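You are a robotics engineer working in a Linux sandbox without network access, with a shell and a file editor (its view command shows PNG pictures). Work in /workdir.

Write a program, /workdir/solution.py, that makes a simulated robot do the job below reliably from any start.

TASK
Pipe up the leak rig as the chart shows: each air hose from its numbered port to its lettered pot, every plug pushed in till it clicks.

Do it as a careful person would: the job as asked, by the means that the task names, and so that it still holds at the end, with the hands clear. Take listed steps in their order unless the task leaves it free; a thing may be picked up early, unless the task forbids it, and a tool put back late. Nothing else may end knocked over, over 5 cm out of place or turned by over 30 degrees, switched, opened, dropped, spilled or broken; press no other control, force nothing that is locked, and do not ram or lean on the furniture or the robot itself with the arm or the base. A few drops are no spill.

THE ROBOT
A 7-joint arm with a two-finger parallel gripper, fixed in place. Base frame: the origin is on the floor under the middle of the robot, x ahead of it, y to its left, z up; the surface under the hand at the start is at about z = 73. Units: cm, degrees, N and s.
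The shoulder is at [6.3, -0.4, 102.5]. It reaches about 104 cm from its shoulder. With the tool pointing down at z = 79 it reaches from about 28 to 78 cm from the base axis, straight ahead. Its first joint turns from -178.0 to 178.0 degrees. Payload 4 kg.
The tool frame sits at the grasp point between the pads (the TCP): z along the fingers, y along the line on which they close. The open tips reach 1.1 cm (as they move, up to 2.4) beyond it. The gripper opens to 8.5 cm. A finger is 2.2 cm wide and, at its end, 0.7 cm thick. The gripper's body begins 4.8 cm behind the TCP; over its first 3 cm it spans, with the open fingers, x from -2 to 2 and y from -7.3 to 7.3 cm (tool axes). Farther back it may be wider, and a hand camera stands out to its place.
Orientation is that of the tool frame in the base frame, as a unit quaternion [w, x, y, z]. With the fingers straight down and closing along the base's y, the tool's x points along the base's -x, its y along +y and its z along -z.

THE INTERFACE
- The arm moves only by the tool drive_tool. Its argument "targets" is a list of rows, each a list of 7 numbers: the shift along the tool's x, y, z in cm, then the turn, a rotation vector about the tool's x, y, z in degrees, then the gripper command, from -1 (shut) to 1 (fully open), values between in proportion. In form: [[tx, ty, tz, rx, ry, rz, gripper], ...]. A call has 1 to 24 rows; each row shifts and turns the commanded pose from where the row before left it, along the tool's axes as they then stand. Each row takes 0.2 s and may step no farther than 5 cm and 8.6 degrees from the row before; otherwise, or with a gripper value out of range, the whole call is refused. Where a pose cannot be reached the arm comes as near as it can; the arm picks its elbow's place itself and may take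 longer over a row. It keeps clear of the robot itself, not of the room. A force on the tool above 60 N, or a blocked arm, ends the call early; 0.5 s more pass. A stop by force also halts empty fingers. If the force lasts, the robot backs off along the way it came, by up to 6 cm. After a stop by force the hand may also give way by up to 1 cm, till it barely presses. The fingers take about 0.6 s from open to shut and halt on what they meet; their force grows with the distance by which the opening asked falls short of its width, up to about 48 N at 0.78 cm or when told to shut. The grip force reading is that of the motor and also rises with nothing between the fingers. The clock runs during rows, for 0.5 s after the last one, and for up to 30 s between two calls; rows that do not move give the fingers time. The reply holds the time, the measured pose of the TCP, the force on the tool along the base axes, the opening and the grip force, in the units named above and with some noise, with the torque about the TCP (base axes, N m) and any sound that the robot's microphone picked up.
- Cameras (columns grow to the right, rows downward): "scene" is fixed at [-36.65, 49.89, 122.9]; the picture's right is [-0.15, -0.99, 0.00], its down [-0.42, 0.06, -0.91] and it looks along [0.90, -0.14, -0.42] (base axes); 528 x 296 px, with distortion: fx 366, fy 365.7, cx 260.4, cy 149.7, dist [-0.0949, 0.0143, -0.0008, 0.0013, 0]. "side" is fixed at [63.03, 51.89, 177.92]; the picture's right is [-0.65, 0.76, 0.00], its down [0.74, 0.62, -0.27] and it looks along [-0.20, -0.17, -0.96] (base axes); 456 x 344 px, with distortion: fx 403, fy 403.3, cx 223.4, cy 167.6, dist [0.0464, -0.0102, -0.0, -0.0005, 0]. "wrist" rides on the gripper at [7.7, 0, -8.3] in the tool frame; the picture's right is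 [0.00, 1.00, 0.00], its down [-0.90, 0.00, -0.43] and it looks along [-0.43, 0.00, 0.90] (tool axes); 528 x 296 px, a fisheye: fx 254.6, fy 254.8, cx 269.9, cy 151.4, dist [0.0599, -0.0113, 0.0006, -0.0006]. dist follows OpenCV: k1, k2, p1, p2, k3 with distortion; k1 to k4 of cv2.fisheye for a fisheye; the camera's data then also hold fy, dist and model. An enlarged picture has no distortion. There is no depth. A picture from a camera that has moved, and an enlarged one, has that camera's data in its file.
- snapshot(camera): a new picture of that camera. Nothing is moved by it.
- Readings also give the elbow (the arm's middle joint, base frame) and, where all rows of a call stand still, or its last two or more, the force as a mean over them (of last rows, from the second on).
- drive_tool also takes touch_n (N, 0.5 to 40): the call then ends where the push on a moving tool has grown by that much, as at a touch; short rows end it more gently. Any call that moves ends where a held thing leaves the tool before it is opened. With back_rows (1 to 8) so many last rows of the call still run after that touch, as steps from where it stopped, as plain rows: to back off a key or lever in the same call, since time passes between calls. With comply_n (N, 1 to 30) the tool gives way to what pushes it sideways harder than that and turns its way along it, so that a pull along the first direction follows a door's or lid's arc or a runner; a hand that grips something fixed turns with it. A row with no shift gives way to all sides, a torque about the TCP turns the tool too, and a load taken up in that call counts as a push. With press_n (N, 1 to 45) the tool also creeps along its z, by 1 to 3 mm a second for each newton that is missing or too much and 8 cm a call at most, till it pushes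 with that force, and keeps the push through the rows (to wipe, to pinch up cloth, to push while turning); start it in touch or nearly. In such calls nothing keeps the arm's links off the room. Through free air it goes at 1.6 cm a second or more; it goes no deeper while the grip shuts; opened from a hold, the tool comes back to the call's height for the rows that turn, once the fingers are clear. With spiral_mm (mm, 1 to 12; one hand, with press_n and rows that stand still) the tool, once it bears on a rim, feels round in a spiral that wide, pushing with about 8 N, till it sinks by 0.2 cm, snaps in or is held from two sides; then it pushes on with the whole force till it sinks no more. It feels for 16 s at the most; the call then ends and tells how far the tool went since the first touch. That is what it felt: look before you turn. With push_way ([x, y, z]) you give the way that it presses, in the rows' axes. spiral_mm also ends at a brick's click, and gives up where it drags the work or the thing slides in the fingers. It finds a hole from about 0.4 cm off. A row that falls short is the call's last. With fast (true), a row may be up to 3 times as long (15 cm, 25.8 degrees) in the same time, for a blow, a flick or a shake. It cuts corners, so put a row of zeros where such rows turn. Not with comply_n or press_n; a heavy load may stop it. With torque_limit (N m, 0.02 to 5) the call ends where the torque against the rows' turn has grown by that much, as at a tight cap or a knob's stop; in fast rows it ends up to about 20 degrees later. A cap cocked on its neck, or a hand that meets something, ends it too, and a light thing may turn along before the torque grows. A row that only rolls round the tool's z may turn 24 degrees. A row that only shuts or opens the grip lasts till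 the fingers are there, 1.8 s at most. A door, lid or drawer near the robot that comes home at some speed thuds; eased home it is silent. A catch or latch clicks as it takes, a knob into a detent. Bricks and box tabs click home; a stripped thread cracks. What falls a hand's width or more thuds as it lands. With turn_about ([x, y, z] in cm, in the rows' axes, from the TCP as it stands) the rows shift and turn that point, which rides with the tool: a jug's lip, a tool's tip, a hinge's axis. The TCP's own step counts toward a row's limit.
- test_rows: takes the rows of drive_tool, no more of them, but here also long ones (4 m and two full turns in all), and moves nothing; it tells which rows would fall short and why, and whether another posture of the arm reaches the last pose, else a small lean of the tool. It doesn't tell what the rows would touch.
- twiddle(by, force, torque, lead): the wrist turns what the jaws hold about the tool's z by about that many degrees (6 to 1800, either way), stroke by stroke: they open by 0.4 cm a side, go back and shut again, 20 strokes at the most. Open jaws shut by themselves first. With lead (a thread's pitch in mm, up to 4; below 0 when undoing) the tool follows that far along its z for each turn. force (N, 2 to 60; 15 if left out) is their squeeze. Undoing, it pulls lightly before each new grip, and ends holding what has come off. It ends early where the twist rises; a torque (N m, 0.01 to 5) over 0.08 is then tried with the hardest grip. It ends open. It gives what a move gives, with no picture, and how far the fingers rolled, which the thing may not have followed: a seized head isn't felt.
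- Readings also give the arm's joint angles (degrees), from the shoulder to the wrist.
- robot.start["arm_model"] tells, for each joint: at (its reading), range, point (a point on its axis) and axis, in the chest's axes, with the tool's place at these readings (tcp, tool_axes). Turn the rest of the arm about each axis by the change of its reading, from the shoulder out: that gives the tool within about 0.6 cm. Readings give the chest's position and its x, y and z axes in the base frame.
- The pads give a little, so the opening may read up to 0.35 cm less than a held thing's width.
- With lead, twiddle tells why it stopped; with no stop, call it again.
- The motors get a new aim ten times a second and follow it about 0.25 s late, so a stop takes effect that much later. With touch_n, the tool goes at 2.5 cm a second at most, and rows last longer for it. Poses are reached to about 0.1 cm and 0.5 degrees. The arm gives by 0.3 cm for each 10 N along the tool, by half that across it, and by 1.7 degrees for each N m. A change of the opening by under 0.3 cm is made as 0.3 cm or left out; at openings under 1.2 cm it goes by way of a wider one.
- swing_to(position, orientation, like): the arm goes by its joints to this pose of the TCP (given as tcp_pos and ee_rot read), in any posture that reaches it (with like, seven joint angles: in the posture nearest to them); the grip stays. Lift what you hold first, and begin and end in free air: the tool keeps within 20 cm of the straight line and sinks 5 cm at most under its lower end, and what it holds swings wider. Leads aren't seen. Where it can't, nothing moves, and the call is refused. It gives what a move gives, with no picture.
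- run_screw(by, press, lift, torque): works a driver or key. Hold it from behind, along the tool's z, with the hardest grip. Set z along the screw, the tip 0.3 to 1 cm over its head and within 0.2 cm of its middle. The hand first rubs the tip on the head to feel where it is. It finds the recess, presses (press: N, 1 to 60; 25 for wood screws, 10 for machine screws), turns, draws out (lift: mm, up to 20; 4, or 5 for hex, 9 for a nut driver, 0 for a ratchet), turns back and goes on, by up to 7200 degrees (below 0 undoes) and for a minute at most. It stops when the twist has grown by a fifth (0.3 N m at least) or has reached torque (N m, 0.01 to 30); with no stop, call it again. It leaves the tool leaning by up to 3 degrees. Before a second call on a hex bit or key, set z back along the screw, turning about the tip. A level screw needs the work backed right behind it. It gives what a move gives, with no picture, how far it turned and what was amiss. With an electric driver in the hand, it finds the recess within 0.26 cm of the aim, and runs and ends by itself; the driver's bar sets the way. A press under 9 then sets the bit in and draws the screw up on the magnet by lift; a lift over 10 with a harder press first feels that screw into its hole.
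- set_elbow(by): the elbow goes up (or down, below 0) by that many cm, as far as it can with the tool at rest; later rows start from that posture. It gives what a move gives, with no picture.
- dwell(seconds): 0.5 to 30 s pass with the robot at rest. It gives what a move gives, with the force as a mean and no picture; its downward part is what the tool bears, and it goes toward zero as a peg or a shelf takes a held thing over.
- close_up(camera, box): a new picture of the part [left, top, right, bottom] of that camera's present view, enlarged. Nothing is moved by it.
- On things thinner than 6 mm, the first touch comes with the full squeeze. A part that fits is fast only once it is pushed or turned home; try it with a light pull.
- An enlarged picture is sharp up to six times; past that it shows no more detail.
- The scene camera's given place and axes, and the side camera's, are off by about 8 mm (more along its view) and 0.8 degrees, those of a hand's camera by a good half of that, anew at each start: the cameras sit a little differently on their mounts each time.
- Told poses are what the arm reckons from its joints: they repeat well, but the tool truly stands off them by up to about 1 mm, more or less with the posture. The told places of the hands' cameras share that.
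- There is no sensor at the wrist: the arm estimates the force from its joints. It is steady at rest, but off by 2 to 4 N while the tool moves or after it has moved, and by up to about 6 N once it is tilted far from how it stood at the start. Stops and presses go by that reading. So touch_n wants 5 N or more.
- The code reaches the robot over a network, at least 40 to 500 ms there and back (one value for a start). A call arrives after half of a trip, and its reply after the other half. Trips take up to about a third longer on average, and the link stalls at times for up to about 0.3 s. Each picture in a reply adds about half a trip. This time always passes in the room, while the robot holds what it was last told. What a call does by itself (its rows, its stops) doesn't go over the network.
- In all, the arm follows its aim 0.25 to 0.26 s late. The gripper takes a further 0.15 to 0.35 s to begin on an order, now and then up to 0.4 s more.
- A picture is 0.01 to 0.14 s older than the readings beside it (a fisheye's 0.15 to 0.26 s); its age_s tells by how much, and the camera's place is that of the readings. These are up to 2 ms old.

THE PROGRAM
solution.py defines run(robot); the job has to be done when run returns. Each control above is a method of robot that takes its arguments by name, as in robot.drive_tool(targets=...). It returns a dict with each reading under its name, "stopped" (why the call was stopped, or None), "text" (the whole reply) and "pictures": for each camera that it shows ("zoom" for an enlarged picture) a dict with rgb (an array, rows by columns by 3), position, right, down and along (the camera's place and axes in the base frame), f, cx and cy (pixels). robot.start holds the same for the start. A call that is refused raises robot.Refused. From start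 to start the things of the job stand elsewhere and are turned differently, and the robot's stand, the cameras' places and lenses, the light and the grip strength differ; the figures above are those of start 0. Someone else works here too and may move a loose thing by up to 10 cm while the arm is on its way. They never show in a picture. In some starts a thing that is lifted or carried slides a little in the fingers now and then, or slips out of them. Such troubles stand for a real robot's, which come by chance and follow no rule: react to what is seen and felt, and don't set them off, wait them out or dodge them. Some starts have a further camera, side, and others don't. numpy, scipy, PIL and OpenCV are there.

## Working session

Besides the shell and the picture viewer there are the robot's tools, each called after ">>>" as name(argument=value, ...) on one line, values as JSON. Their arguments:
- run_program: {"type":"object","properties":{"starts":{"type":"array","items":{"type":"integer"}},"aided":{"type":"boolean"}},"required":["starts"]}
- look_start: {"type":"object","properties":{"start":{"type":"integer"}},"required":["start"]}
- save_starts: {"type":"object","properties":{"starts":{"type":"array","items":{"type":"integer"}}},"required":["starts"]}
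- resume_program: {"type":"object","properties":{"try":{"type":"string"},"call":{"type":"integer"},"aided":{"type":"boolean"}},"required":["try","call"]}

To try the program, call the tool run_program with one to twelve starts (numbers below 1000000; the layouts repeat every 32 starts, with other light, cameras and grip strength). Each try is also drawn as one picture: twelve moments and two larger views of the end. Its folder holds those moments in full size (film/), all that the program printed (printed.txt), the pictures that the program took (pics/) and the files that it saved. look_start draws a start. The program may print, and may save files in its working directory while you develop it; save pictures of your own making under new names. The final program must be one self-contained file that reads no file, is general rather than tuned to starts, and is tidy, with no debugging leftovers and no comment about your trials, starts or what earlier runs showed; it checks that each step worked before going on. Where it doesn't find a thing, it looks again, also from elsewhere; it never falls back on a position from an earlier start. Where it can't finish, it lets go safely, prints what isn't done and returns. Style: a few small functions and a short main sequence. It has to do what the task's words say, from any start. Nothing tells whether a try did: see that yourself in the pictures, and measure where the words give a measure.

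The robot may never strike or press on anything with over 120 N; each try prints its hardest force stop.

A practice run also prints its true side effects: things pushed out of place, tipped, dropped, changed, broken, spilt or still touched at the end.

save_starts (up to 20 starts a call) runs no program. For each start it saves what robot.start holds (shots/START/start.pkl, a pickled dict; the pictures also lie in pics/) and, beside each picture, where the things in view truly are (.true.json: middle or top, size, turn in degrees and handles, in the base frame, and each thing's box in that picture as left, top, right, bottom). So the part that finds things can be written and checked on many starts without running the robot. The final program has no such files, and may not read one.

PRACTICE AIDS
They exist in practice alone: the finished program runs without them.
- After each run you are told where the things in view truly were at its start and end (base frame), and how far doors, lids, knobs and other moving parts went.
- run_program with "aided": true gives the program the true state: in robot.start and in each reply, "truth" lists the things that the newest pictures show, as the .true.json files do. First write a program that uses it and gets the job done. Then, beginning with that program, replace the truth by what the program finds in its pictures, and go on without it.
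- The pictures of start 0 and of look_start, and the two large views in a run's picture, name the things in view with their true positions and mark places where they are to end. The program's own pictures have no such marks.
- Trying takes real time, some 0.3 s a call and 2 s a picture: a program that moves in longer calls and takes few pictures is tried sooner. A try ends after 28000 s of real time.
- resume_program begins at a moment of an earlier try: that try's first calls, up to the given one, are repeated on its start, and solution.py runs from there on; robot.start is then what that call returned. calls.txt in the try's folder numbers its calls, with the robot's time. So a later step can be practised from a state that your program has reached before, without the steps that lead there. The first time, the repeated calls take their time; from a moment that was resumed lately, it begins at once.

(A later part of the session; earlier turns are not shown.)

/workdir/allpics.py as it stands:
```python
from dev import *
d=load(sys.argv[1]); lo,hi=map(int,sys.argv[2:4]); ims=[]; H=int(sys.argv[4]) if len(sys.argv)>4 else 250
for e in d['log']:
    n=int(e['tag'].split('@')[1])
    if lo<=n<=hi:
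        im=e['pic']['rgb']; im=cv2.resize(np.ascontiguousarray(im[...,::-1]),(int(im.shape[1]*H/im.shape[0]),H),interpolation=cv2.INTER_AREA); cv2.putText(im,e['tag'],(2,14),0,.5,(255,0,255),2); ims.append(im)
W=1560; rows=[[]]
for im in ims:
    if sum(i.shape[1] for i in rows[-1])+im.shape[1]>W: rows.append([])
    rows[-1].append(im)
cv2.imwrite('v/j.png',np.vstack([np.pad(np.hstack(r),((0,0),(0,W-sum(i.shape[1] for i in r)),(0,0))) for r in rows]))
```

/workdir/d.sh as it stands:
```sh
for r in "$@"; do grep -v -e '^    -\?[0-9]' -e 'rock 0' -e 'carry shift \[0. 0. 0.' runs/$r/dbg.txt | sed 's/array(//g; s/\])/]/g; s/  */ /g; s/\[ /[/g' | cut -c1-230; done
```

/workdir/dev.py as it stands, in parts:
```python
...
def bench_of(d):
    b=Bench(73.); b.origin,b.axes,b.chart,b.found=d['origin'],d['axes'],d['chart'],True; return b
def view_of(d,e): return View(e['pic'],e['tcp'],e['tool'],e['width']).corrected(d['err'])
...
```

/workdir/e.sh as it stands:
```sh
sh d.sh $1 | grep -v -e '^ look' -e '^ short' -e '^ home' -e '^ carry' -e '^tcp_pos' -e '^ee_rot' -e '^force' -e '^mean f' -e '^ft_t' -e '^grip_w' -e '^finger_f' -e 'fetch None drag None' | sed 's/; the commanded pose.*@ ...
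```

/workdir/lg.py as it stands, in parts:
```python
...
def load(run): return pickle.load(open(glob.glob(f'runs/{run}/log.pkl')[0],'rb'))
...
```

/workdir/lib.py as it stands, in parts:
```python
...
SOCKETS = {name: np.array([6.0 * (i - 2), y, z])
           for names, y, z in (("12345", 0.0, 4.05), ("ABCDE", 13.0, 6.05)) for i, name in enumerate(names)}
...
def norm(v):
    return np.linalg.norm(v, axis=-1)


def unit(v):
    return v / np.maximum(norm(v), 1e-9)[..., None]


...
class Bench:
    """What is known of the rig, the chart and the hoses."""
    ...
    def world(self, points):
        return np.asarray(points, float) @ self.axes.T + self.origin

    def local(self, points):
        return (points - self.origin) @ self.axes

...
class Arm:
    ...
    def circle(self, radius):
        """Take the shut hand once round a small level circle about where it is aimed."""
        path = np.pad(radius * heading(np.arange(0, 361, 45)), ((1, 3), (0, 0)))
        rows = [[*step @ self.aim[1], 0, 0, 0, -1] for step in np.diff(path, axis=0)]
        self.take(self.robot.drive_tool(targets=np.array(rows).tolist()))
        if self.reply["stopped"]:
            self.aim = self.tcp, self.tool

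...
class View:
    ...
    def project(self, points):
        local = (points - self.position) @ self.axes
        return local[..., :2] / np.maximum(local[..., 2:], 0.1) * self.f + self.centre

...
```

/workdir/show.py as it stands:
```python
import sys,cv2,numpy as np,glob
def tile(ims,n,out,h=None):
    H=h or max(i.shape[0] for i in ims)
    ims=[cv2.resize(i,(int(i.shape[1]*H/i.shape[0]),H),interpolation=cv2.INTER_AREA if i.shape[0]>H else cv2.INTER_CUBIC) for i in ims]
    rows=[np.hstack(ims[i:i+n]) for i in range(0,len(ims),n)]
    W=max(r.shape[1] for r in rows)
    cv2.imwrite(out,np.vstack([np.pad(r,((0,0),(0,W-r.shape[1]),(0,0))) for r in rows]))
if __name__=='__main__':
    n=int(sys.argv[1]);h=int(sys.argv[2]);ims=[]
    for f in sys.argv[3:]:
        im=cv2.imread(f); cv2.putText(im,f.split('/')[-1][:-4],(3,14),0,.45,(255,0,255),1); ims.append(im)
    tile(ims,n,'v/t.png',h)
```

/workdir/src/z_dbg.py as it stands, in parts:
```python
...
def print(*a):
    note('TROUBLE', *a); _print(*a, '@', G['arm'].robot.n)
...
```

View /workdir/v/j.png

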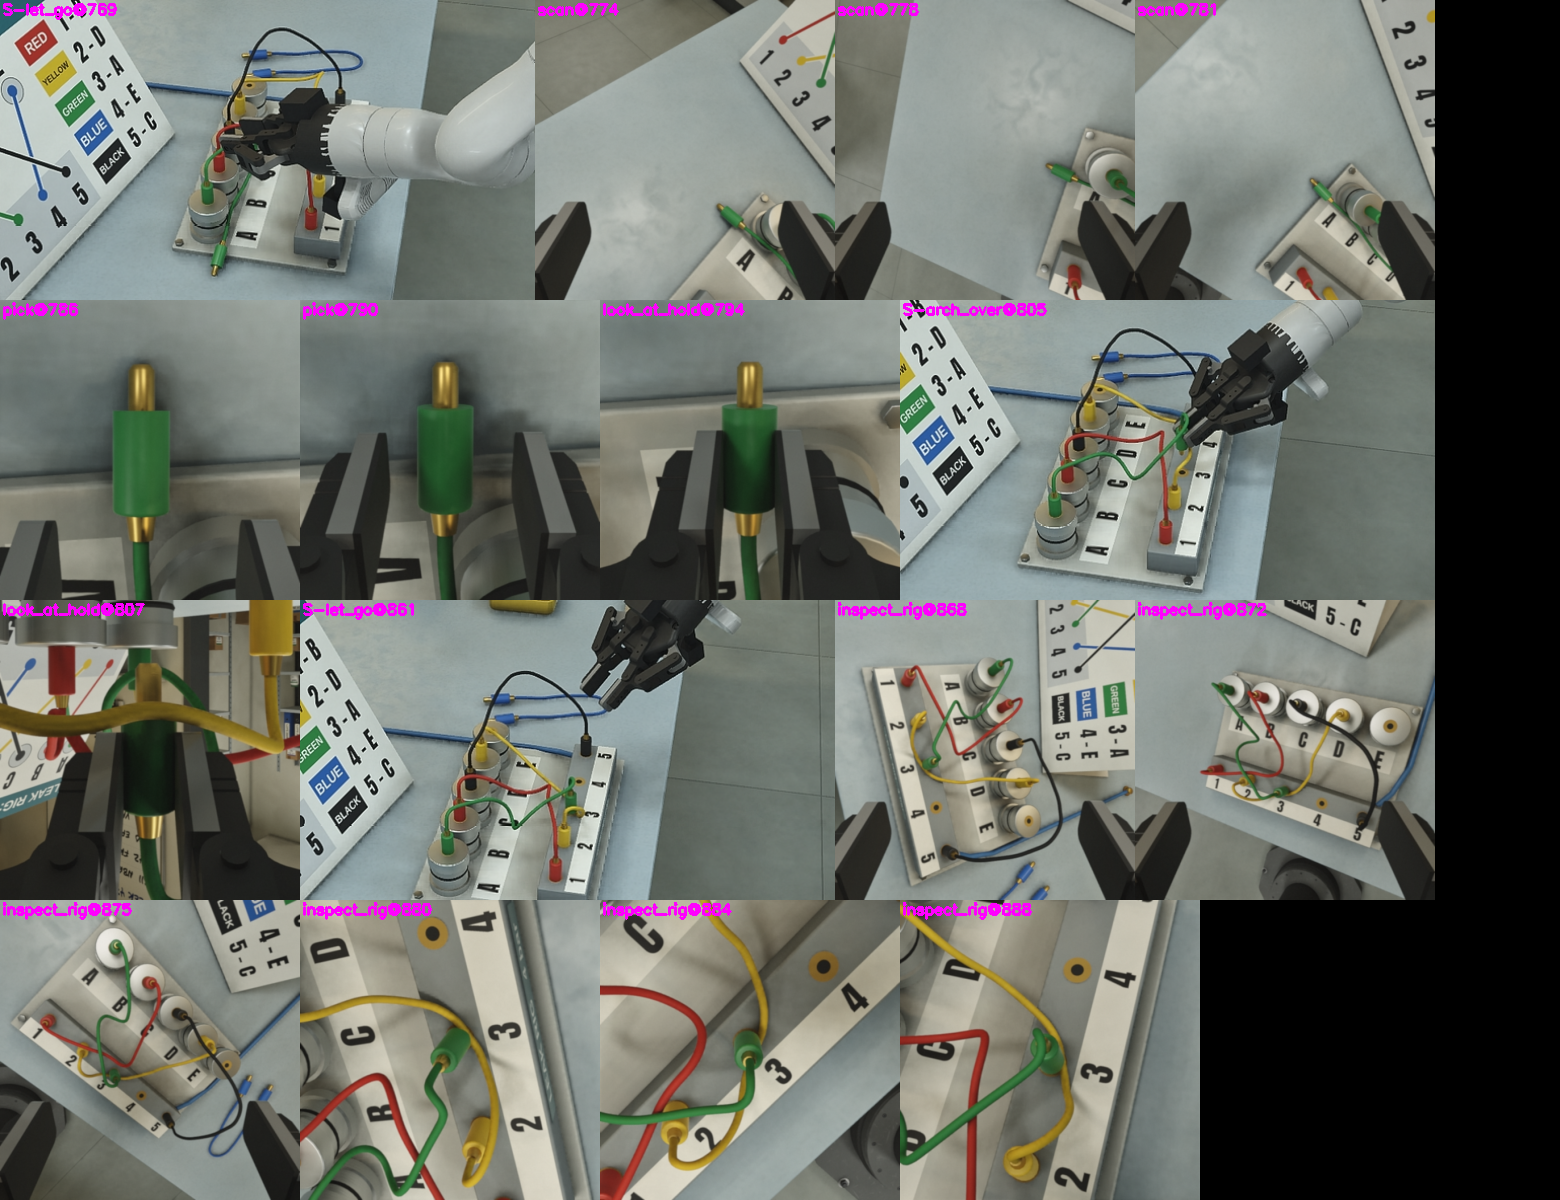

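```bash
cd /workdir && sh e.sh 043_start3075 | sed -n '/green A/,$p' | cut -c1-170; python3 allpics.py 043_start3075 730 960 230; cp v/j.png v/j1.png; sh e.sh 043_start3099 | sed -n '/green A/,$p' | cut -c1-170; python3 allpics.py 043_start3099 730 900 260; cp v/j.png v/j2.png
```

```text
green A [([-20. , 9.28, 0.9 ], [0.99, 0.12, 0.09], 0.99), ([-20.81, 5.4 , 0.74], [0.86, -0.51, -0.01], 0.96)] (35, 2.0, -0.12, [0.9, -0.5], 1.0, 4.9, [87., 87., 15., 29.,
 lean [0.97 0.26 0. ] far end [-31.1 2.08 0.75] [36. 71. 0. 29. -32. 96. -65.] 1.6
 heard snap @ 716
== state 9 call 725 t=1478 real=1652
green 3 [([-21.64, 4.42, 1.28], [-0.3 , -0.83, -0.47], 0.97)] (50, 3.4, 0.01, [0.2, -1. ], 1.0, 2.7, [58., 62., 0., 58., -7., 70., 151.])
 lean [0.7 -0.71 0. ] far end [-12. 13. 6.05] [26. 46. 21. 115. -89. 64. -26.] 3.2
 circle
 circle
 circle
 circle
 circle
 circle
 circle
 circle
TROUBLE green hose, socket 3: the plug did not click
== state 10 call 825 t=1686 real=2029
 standing [-0.12 0.06 -0.25] [0.05 -0. -1. ] 0.46
green 3 [([-0.12, 0.06, 5.4 ], [0.05, -0. , -1. ], 0.46)] (35, 3.4, -0.04, [-0., -1.], 0.8, 3.2, [39., 41., 23., 117., -88., 42., -42.])
 circle
 circle
 circle
 circle
TROUBLE green hose, socket 3: the plug did not click
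== state 11 call 877 t=1802 real=2198
 standing [-0.09 0.05 -0.11] [0.04 -0.05 -1. ] 0.43
green 3 [([-0.09, 0.05, 5.54], [0.04, -0.05, -1. ], 0.43)] (35, 3.4, 0.01, [-0.5, -0.9], 1.0, 5.7, [22., 40., 0., 111., -64., 32., -58.])
 lean [0.57 -0.82 0. ] far end [-12. 13. 6.05] [21. 35. 0. 117. -77. 31. -52.] 1.0
 circle
 circle
 circle
 circle
 circle
 circle
 circle
 heard snap @ 963
== state 12 call 980 t=2008 real=2517
blue E [([26.23, 15.36, 0.76], [-1. , 0.04, -0. ], 1.0), ([26.04, 10.96, 0.76], [-1. , 0.04, -0. ], 1.0)] None
 fetch (-90, 3.4, 0.0, [0., -1.], 1.0, 0.9, [19., 72., -0., 35., 0., 73., -66.]) drag None
 lay at [36. 3. 0.75] [0.91 0.42 0. ] 0.6519753905424275 [8.46 65.36 -0. 42.27 -0.04 72.44 151.54]
== state 13 call 1031 t=2112 real=2651
blue E [([34.57, 1.84, 0.71], [0.32, 0.95, -0.01], 1.0)] (35, 3.4, -0.01, [0.8, -0.6], 1.0, 2.7, [-15., 61., -17., 110., 28., -38., 10.])
 lean [-0.09 -1. 0. ] far end [34. 12.91 0.75] [1. 48. -42. 97. 73. 21. 132.] 1.6
 circle
 heard snap @ 1093
== state 14 call 1100 t=2241 real=2819
blue 4 [([30.84, 17.79, 0.75], [0.74, 0.67, -0.01], 1.0)] (42, 3.4, -0.01, [0.7, -0.7], 1.0, 3.1, [18., 64., -17., 81., -68., -33., 57.])
 lean [0.42 -0.91 0. ] far end [12. 13. 6.05] [12. 38. 0. 121. -97. 36. -32.] 1.1
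 heard snap @ 1154
TROUBLE all ten plugs are home
green A [([-20.57, 4.79, 0.76], [0.86, 0.51, 0. ], 1.0), ([-22.68, 8.42, 0.77], [0.88, 0.48, -0. ], 0.99)] (35, 3.4, -0.01, [0.8, -0.6], 1.0, 2.2, [97., 81., 0., 39., 50.
 lean [0.97 0.25 0. ] far end [-33.79 16. 0.75] [48. 68. 0. 34. -34. 87. -73.] 1.2
 circle
 heard snap @ 642
== state 8 call 650 t=1223 real=1418
green 3 [([-25.54, 18.54, 0.83], [-0.46, 0.88, -0.12], 0.95)] (35, 3.4, -0.01, [0.7, -0.7], 1.0, 2.1, [81., 62., 17., 86., 32., -19., -42.])
 lean [0.57 -0.82 0. ] far end [-12. 13. 6.05] [62. 34. 26. 123. 80. -35. 128.] 1.9
TROUBLE green hose, socket 3: the plug did not click
== state 9 call 818 t=1495 real=1922
 standing [-0.05 0.41 -0.56] [0.03 0.05 -1. ] 0.0
 standing [0.03 0.5 -0.57] [-0.01 0.17 -0.98] 0.0
green 3 [([0.33, 1.75, 6.07], [0.12, -0.53, -0.84], 0.44)] (42, 3.4, -0.32, [-0., -1.], 0.9, 9.0, [69., 47., 0., 85., 30., 53., 120.])
 lean [0.57 -0.82 0. ] far end [-12. 13. 6.05] [59. 37. 25. 128. 66. -42. 145.] 1.5
TROUBLE green hose, socket 3: the hose caught on something
== state 10 call 892 t=1644 real=2150
green 3 [] None
 fetch None drag (-70, 3.4, -0.01, [0.8, -0.6], 1.0, 1.0, [48., 47., 0., 106., 71., -36., -34.])
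 lay at [-26.82 6.96 0.75] [-0.93 -0.38 0. ] 4.668252386665962 [62.95 68.14 -16.15 41.92 -5.35 70.27 -89.75]
TROUBLE green hose, socket 3: the hose caught on something
 !! drive_tool stopped in row 2: the force on the tool changed by as much as was asked @ 940
== state 11 call 945 t=1756 real=2301
green 3 [] None
TROUBLE green hose, socket 3: the green plug can't be reached
== state 12 call 1055 t=2008 real=2477
green 3 [] None
 fetch None drag (-90, 3.4, 0.24, [0., -1.], 1.0, -0.0, [67., 50., -0., 78., 13., 41., 31.])
 lay at [-26.82 6.96 0.75] [-0.8 -0.6 0. ] 4.498545203208398 [76.98 68.12 -0. 36.75 0. 75.13 -84.49]
 !! drive_tool stopped in row 3: the force on the tool changed by as much as was asked @ 1099
== state 13 call 1104 t=2114 real=2618
green 3 [([-25.25, -2.75, 0.88], [-0.91, -0.38, -0.18], 0.96)] (50, 3.4, 0.12, [0.5, -0.9], 1.0, 1.5, [65., 56., -0., 82., -43., 47., 128.])
 lean [-0.43 -0.9 0. ] far end [-12. 13. 6.05] [65. 44. -22. 124. 107. 59. 23.] 1.3
 circle
 heard snap @ 1159
== state 14 call 1179 t=2259 real=2785
blue E [([27.16, 10.59, 0.76], [-1. , 0.04, -0. ], 1.0), ([27.19, 5.62, 0.75], [-1. , 0.01, -0. ], 1.0)] (42, 3.4, -0.0, [0.7, -0.7], 1.0, 3.5, [6., 84., -15., 28., -24.,
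 lean [-0.26 -0.96 0. ] far end [33.79 10. 0.75] [35. 42. -23. 108. 113. 29. 58.] 2.5
 heard snap @ 1242
== state 15 call 1250 t=2389 real=2937
blue 4 [([17.96, 10.22, 1.06], [0.62, -0.72, -0.32], 0.97)] (66, 3.4, 0.24, [0.4, -0.9], 0.9, 14.9, [36., 74., 0., 30., -4., 90., -125.])
 fetch (-135, 3.4, -0.01, [0.9, -0.4], 1.0, 7.2, [12., 66., 0., 95., 84., -60., -22.]) drag None
 lean [-0.43 -0.9 0. ] far end [12. 13. 6.05] [67. 57. -17. 133. 122. 84. 0.] 3.6
 heard snap @ 1304
TROUBLE all ten plugs are home
```

View /workdir/v/j1.png

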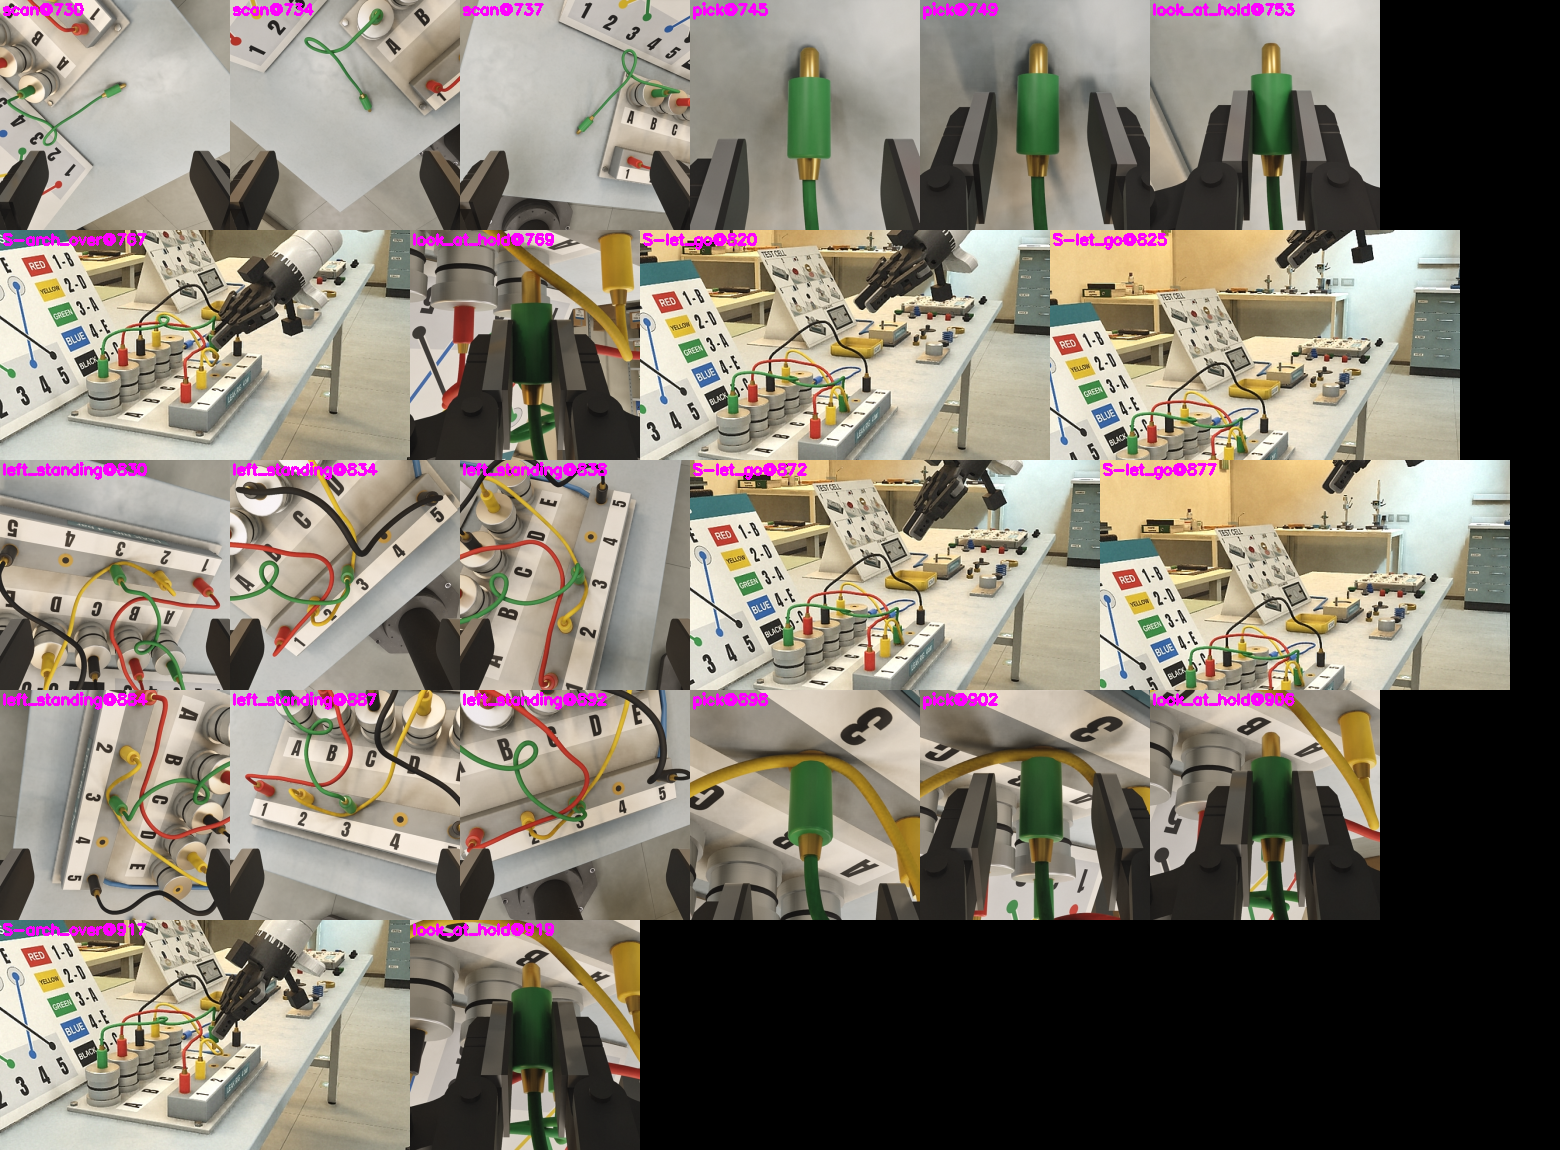

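View /workdir/v/j2.png

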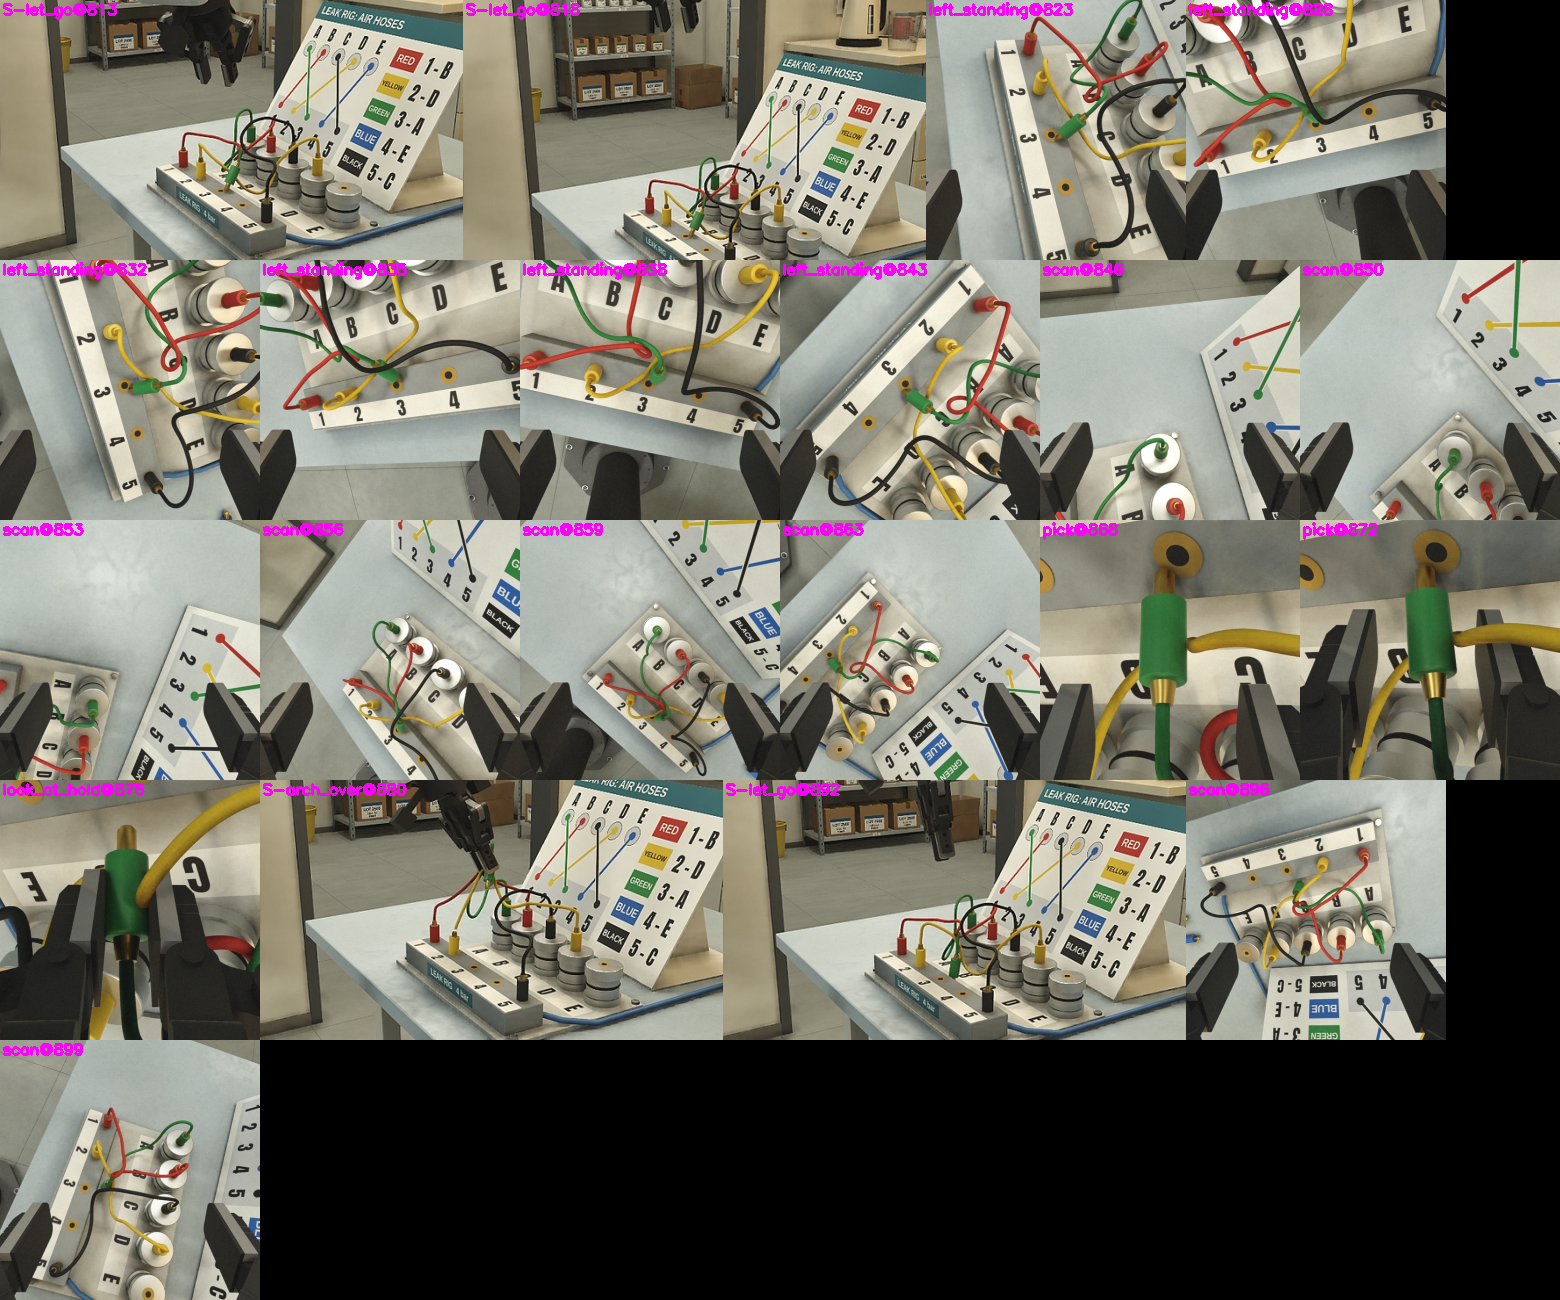

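```bash
cd /workdir && cat dev.py lg.py | head -60; cat > chk_over.py <<'EOF'
import sys,re,glob
from dev import *
import lib
from lib import *
for f in sorted(sum([glob.glob(f'runs/{p}*/dbg.txt') for p in sys.argv[1:]],[])):
    run=f.split('/')[1]; d=load(run); out=[]; ylean=None
    for st,t in zip(d['states'],open(f).read().split('== state')[1:]):
        m=re.search(r'lean \[ *(\S+) +(\S+)',t)
        R=re.findall(r'^    (-?[\d.]+) \[ *(\S+) +(\S+) +(\S+) *\] (\S*) (\S+)',t,re.M)
        if not m or not R: continue
        colour,socket=st['args'][:2]; b=Bench(73); vars(b).update(st['bench'])
        lean=round(np.degrees(np.arctan2(float(m[2]),float(m[1]))))
        if socket=='2': ylean=lean
        s=[r for r in R if 'snap' in r[4]]; res=f"{float(s[0][3]):.0f}{'s' if float(s[0][5])<1.2 else ''}" if s else '--'
        for c,p in b.hoses.items():
            if c==colour or not len(p): continue
            q=b.local(p)-SOCKETS[socket]; q=q[(q[:,2]>-0.3)&(q[:,2]<12)]
            if len(q):
                r=norm(q[:,:2]); i=np.argsort(r)[:4]
                if r[i].mean()<2.2: out.append(f"{socket}:{c[:3]}{q[i].mean(0).round(1).tolist()} L{lean} {res}")
    print(run[-4:],'y2',ylean,*out,sep=' | ')
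EOF
python3 chk_over.py 031 032 043
```

```text
from lib import *
from lg import load
from show import tile
import glob,sys,time
np.set_printoptions(precision=2,suppress=True,linewidth=170)
def bench_of(d):
    b=Bench(73.); b.origin,b.axes,b.chart,b.found=d['origin'],d['axes'],d['chart'],True; return b
def view_of(d,e): return View(e['pic'],e['tcp'],e['tool'],e['width']).corrected(d['err'])
def draw(v,plugs,b=None):
    im=np.ascontiguousarray(v.rgb[...,::-1].astype(np.uint8))
    if b is not None:
        for x,y in v.project(b.soft()).astype(int):
            if 0<=x<im.shape[1] and 0<=y<im.shape[0]: im[y,x]=(255,0,255)
    Y,X=np.mgrid[:im.shape[0],:im.shape[1]]; R=v.ray(np.stack([X,Y],-1).reshape(-1,2).astype(float))
    for p in plugs:
        for m,c in zip(silhouette(v.position,R,p.centre,p.axis,.01),((255,255,0),(255,255,255))):
            cv2.drawContours(im,cv2.findContours((m>.5).reshape(X.shape).astype(np.uint8),cv2.RETR_LIST,cv2.CHAIN_APPROX_NONE)[0],-1,c,1)
    cv2.drawContours(im,cv2.findContours(1-v.clear,cv2.RETR_LIST,cv2.CHAIN_APPROX_NONE)[0],-1,(0,255,0),1)
    return im
class Fake:
    Refused=KeyError
    def __init__(s,d): s.start=d['start']
def state_of(d,i):
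    s=d['states'][i]; b=Bench(73.); vars(b).update(s['bench']); b.handled|=set(b.seated.values()); arm=Arm(Fake(d),b); arm.camera_error=s['err']; return arm,b
def scan_views(d,i):
    c=d['states'][i]['call']; L=[e for e in d['log'] if e['tag'].startswith('scan') and int(e['tag'].split('@')[1])>c][:3]
    return L,[view_of(d,e) for e in L]
def cloud(b,path='v/c.png',plugs=()):
    S=11; im=np.full((S*(45+28),S*110,3),235,np.uint8); col=dict(red=(0,0,220),yellow=(0,190,220),green=(0,160,0),blue=(220,60,0),black=(0,0,0))
    top=lambda p:(int((p[0]+55)*S),int((33-p[1])*S)); side=lambda p:(int((p[0]+55)*S),int((72-p[2])*S))
    for n,s in SOCKETS.items(): cv2.circle(im,top(s),8,(120,120,120),1); cv2.circle(im,side(s),5,(120,120,120),1)
    if b.chart is not None:
        a,c=[b.local(b.chart[0]+k*21*b.chart[1][:,0]) for k in(-1,1)]; cv2.line(im,top(a),top(c),(120,120,0),2)
    for c,P in b.hoses.items():
        for p in b.local(P): cv2.circle(im,top(p),1,col[c],-1); cv2.circle(im,side(p),1,col[c],-1)
    for p in plugs: cv2.line(im,top(b.local(p.centre-2.3*p.axis)),top(b.local(p.centre+2.3*p.axis)),(255,0,255),1)
    cv2.imwrite(path,im)
import pickle,sys,glob,cv2,numpy as np
from show import tile
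def load(run): return pickle.load(open(glob.glob(f'runs/{run}/log.pkl')[0],'rb'))
if __name__=='__main__':
    d=load(sys.argv[1]); sel=sys.argv[4:]
    ims=[]
    for i,e in enumerate(d['log']):
        if sel and not any((s.isdigit() and int(s)==i) or (':' in s and int(s.split(':')[0])<=i<int(s.split(':')[1])) or (not s[0].isdigit() and s in e['tag']) for s in sel): continue
        im=e['pic']['rgb'][...,::-1].copy(); cv2.putText(im,f"{i} {e['tag']}",(3,22),0,.8,(255,0,255),2); ims.append(im)
    tile(ims,int(sys.argv[2]),'v/t.png',int(sys.argv[3]))
1008 | y2 | -165 | 5:yel[-0.0, 0.1, 0.8] L-165 23 | 1:yel[0.1, 0.1, 0.8] L-105 24 | 3:yel[0.0, -0.0, 1.3] L-25 16 | E:yel[-0.1, -0.1, 0.7] L-5 21 | 4:yel[0.2, -0.0, 0.8] L-115 32
1009 | y2 | -175 | 5:yel[-0.0, -0.0, 1.0] L165 33 | 3:yel[0.0, -0.0, 4.4] L-45 39 | 3:red[-1.1, 1.1, 6.6] L-45 39 | E:yel[-0.0, -0.1, 0.7] L125 19 | 4:yel[0.2, -0.1, 0.5] L-154 24
1011 | y2 | -145 | 5:yel[-0.1, -0.0, 0.9] L164 20 | 1:yel[-0.0, 0.0, 0.8] L85 31 | 3:yel[-0.1, -0.0, 1.6] L-26 18 | E:yel[0.0, 0.1, 0.3] L5 28 | 4:yel[0.1, 0.0, 0.6] L-155 23
1012 | y2 | -114 | 5:yel[0.1, -0.0, 0.6] L-134 26 | 1:yel[0.1, -0.0, 1.2] L-34 25 | 3:yel[0.1, -0.0, 1.3] L-34 19 | E:yel[-0.0, -0.0, 0.5] L-104 18 | 4:yel[0.0, -0.2, 0.8] L-64 24
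1013 | y2 | -175 | 5:yel[0.0, -0.1, 0.6] L-125 28 | 3:yel[0.0, -0.0, 1.5] L-45 36 | E:yel[0.1, -0.2, 0.7] L-85 26 | 4:yel[0.2, 0.1, 0.7] L-75 19
1015 | y2 | -165 | 5:yel[-0.0, -0.0, 0.8] L-125 26 | 3:yel[0.0, -0.0, 1.3] L15 26 | E:yel[-0.1, -0.0, 0.5] L-85 31 | 4:yel[0.2, 0.0, 0.8] L-65 17
1016 | y2 | -164 | 5:yel[-0.0, 0.0, 1.0] L155 23 | 1:yel[0.2, -0.1, 0.8] L-95 20 | 3:yel[0.0, -0.0, 1.6] L-35 24 | E:yel[0.5, -0.3, 0.5] L-55 25 | 4:yel[0.1, -0.1, 0.6] L-115 27
1017 | y2 | 165 | 5:yel[-0.1, 0.0, 0.8] L-145 22 | 1:yel[0.0, -0.1, 1.0] L95 16 | 3:yel[-0.0, -0.0, 1.1] L-45 17 | E:yel[-0.0, 0.1, 0.6] L-85 20
1019 | y2 | -26 | 3:yel[-0.1, -0.0, 1.3] L-116 36 | E:yel[0.0, 0.1, 0.3] L-106 22 | 4:yel[0.1, 0.0, 0.5] L-26 23
1020 | y2 | -175 | 1:yel[0.0, -0.0, 1.0] L-116 22 | 3:yel[-0.0, -0.0, 1.6] L-35 18 | E:yel[0.1, 0.0, 0.3] L-55 15 | 4:yel[0.1, 0.0, 0.7] L-65 30
1022 | y2 | -35 | 5:yel[-0.1, 0.1, 1.0] L-145 26 | C:yel[0.0, 0.0, 1.0] L-155 18 | 1:yel[0.0, -0.1, 0.8] L-125 32 | E:yel[0.1, 0.1, 0.5] L-105 -- | 4:yel[0.1, 0.1, 0.7] L-65 24 | 4:bla[0.1, 2.0, -0.1] L-65 24
1023 | y2 | 165 | 5:yel[-0.0, 0.1, 1.0] L-145 19 | 1:yel[0.1, 0.1, 0.8] L75 17 | 3:yel[0.0, -0.0, 1.3] L-25 30 | E:yel[-0.1, -0.1, 0.7] L-5 20 | 4:yel[0.2, -0.0, 0.8] L-165 23
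2048 | y2 | -155 | 5:yel[-0.1, 0.0, 0.8] L-65 34 | 1:yel[0.1, -0.0, 0.8] L-125 28 | 3:yel[0.0, -0.0, 1.1] L-45 27 | E:yel[-0.1, -0.1, 0.5] L175 30 | 4:yel[0.2, 0.1, 0.8] L-65 29
2050 | y2 | -115 | 1:yel[-0.0, -0.1, 0.8] L15 28 | 3:yel[-0.0, -0.0, 1.6] L-45 35 | E:yel[0.0, 0.1, 0.6] L-165 26 | 4:yel[0.1, 0.1, 1.0] L-65 18 | 2:gre[0.9, 1.0, 5.9] L-115 26
2052 | y2 | 155 | 5:yel[0.1, -0.1, 0.8] L-64 28 | 1:yel[0.1, 0.0, 0.8] L-5 28 | A:red[-0.2, -1.7, 6.4] L65 22 | 3:yel[0.0, -0.0, 1.6] L-165 30 | E:yel[-0.1, -0.0, 0.5] L-64 27 | 4:yel[0.2, -0.0, 0.8] L-64 21
2054 | y2 | -165 | 5:yel[-0.1, 0.1, 1.0] L-75 27 | 1:yel[0.0, -0.1, 0.8] L-115 18 | 3:yel[-0.0, -0.0, 1.3] L-45 22 | E:yel[-0.0, 0.1, 0.5] L-85 15 | 4:yel[0.1, 0.1, 0.5] L-65 22 | 4:bla[0.9, 2.0, 3.3] L-65 22
2055 | y2 | -165 | 5:yel[-0.1, 0.0, 0.8] L145 23 | 1:yel[0.1, 0.0, 0.8] L-104 32 | 3:yel[0.0, -0.0, 1.3] L-25 36 | E:yel[-0.1, -0.0, 0.5] L-115 36 | 4:yel[0.2, -0.0, 0.8] L-115 19
2056 | y2 | -165 | 5:yel[-0.0, -0.1, 0.8] L-125 29 | C:yel[0.1, -0.1, 0.6] L-155 24 | 1:yel[0.1, 0.0, 0.8] L-5 30 | A:red[0.3, -0.4, 0.5] L-85 -- | 3:yel[0.0, -0.0, 1.3] L-45 26 | E:yel[0.0, -0.1, 0.6] L-165 27 | 4:yel[0.2, 0.0, 0.8] L-85 16
2059 | y2 | -156 | 5:yel[-0.1, -0.1, 1.0] L-126 32 | 1:yel[0.1, 0.1, 0.8] L-86 27 | 3:yel[-0.1, -0.0, 3.0] L-36 40 | E:yel[-0.1, -0.2, 0.5] L-166 30s | 4:yel[0.1, -0.1, 0.8] L-76 33
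2060 | y2 | 164 | 5:yel[-0.1, -0.1, 0.8] L-156 37 | 1:yel[-0.1, -0.0, 0.3] L64 30 | 3:yel[-0.1, -0.0, 1.3] L-36 30 | E:yel[0.3, -0.4, 0.5] L-56 20
2061 | y2 | 154 | 5:yel[-0.1, -0.0, 0.8] L-145 27 | 3:yel[-0.0, -0.0, 1.3] L-26 20 | 3:red[-1.2, 1.1, 7.3] L-26 20 | E:yel[0.1, 0.1, 0.8] L175 29 | 4:yel[0.2, 0.0, 0.8] L-16 23
2063 | y2 | 155 | 5:yel[-0.0, -0.0, 1.0] L155 20 | 1:yel[0.1, 0.0, 0.8] L-115 21 | 3:yel[0.0, -1.1, 6.1] L-35 26 | E:yel[-0.1, -0.0, 0.6] L-95 -- | 4:yel[0.2, -0.1, 0.8] L-65 22
2070 | y2 | -135 | 5:yel[-0.0, 0.1, 0.8] L165 22 | 1:yel[-0.1, -0.1, 0.9] L-105 19 | B:yel[0.1, 0.0, 0.5] L-175 32 | 3:yel[-0.0, -0.0, 1.6] L-45 24 | E:yel[0.2, -0.1, 0.5] L-166 30 | 4:yel[0.2, -0.0, 0.8] L-65 26
2074 | y2 | 176 | 5:yel[0.2, -0.0, 0.8] L-84 33 | 3:yel[0.1, -0.0, 2.8] L-14 32s | E:yel[-0.0, -0.0, 0.5] L-144 22 | 4:yel[0.1, -0.2, 0.8] L-64 19 | 4:bla[-0.3, 1.7, 4.1] L-64 19
3073 | y2 | -176 | 5:yel[-0.1, -0.1, 0.8] L144 -- | 5:yel[-0.0, -0.3, 1.3] L-166 21 | 1:yel[-0.1, 0.0, 0.6] L-136 26 | 3:yel[-0.1, -0.0, 1.0] L-46 23 | 3:red[-0.8, 1.0, 6.6] L-46 23 | E:yel[0.0, 0.1, 0.5] L-16 28 | 4:yel[0.1, -0.0, 0.7] L-56 18
3075 | y2 | -175 | 3:yel[-0.0, -0.0, 3.3] L-45 -- | 3:red[-0.7, 1.6, 5.7] L-45 -- | 3:red[-1.3, 1.2, 5.4] L-55 35s | E:yel[0.1, 0.0, 0.7] L-95 26
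3077 | y2 | -174 | 5:yel[0.1, -0.0, 0.9] L156 26 | 1:yel[0.1, -0.1, 0.8] L-124 22 | 3:yel[0.1, -0.0, 1.6] L-44 18 | E:yel[-0.1, -0.0, 0.6] L-54 25 | 4:yel[-0.2, -0.0, 1.5] L-64 28
3081 | y2 | -175 | 1:yel[-0.1, -0.0, 0.8] L-6 24 | 3:yel[-0.1, -0.0, 1.3] L-66 32 | E:yel[0.0, 0.1, 0.3] L-55 30
3082 | y2 | -165 | 5:yel[-0.0, -0.0, 0.8] L-145 17 | 1:yel[0.2, -0.1, 0.8] L-104 21 | 3:yel[0.0, -0.0, 0.8] L-35 24 | E:yel[-0.1, 0.0, 0.5] L5 26
3085 | y2 | -175 | 5:yel[-0.1, 0.1, 1.0] L-145 22 | 1:yel[0.0, -0.1, 0.8] L-125 19 | 3:yel[-0.0, -0.0, 1.6] L-35 24 | E:yel[0.1, 0.1, 0.7] L5 23 | 4:bla[0.7, 2.0, 8.9] L-155 27
3086 | y2 | -156 | 5:yel[-0.0, 0.0, 0.7] L-135 29 | 3:yel[0.0, 1.3, 9.8] L-45 31s | E:yel[0.1, 0.0, 0.5] L-26 32 | 4:yel[0.1, 0.0, 0.5] L-66 27
3090 | y2 | -175 | 5:yel[-0.1, 0.0, 1.0] L145 32 | 1:yel[0.0, -0.1, 0.8] L-115 16 | 3:yel[-0.0, -0.0, 1.3] L-25 20 | E:yel[-0.1, -0.6, 1.1] L155 24 | 4:yel[0.2, -0.0, 0.8] L-165 22
3097 | y2 | -175 | 5:yel[0.0, 0.1, 0.7] L164 23 | 1:yel[-0.1, -0.0, 0.6] L95 17 | 3:yel[-0.1, -0.0, 1.3] L-45 24 | E:yel[0.1, 0.0, 0.6] L-66 21 | 4:yel[0.1, 0.0, 0.6] L-66 26
3099 | y2 | -155 | 5:yel[-0.0, 0.1, 1.0] L154 25 | 1:yel[-0.1, -0.1, 1.0] L-105 15 | 3:yel[-0.0, -0.0, 2.1] L-55 -- | 3:yel[0.0, 0.2, 1.1] L-116 23 | E:yel[0.2, -0.1, 0.5] L-105 27 | 4:yel[0.2, -0.0, 0.8] L-116 22
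3100 | y2 | -154 | 5:yel[0.1, -0.0, 0.8] L-64 18 | 1:yel[0.0, 0.0, 0.6] L-114 27 | 3:yel[0.1, -0.0, 1.5] L16 26 | E:yel[0.0, -0.1, 0.6] L-74 23 | 4:yel[0.1, -0.2, 0.9] L-64 23 | 4:bla[0.3, 1.0, 3.4] L-64 23
3101 | y2 | -175 | 5:yel[0.0, -0.1, 1.0] L-136 26 | 3:yel[-0.1, -0.0, 1.3] L-46 21 | E:yel[-0.0, 0.2, 0.6] L-106 27 | 4:yel[0.1, -0.1, 0.8] L-76 40
```

```bash
cd /workdir && cat > over3.py <<'EOF'
import sys,re,glob
from dev import *
ims=[]
for f in sorted(sum([glob.glob(f'runs/{p}*/dbg.txt') for p in sys.argv[1:]],[])):
    run=f.split('/')[1]; d=load(run); b=bench_of(d); ylean=None
    for st,t in zip(d['states'],open(f).read().split('== state')[1:]):
        m=re.search(r'lean \[ *(\S+) +(\S+)',t)
        if m and st['args'][1]=='2': ylean=round(np.degrees(np.arctan2(float(m[2]),float(m[1]))))
        if st['args'][1]=='3': break
    L=[e for e in d['log'] if e['tag'].startswith('inspect') and int(e['tag'].split('@')[1])<st['call'] and 'B' in e['seated']][:3]
    if not L: continue
    V=[view_of(d,e) for e in L]
    v=max(V,key=lambda v:unit(v.position-b.socket('3'))[2])
    # rectify onto the plane 3 cm over the ports
    xs,ys=np.meshgrid(np.arange(-9,9,.07),np.arange(10,-5,-.07)); P=b.world(np.stack([xs,ys,np.full_like(xs,7.0)],-1))
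    px=v.project(P).astype(np.float32); im=cv2.remap(np.ascontiguousarray(v.rgb[...,::-1]),px[...,0],px[...,1],cv2.INTER_LINEAR).astype(np.uint8)
    cv2.circle(im,(int(9/.07),int(10/.07)),int(.75/.07),(255,0,255),1); cv2.putText(im,f"{run[-4:]} y{ylean}",(2,14),0,.5,(255,0,255),2); ims.append(im)
while len(ims)%6: ims.append(ims[0]*0)
cv2.imwrite('v/j.png',np.vstack([np.hstack(ims[i:i+6]) for i in range(0,len(ims),6)]))
EOF
python3 over3.py 031 032 043
```

```text
(no output)
```

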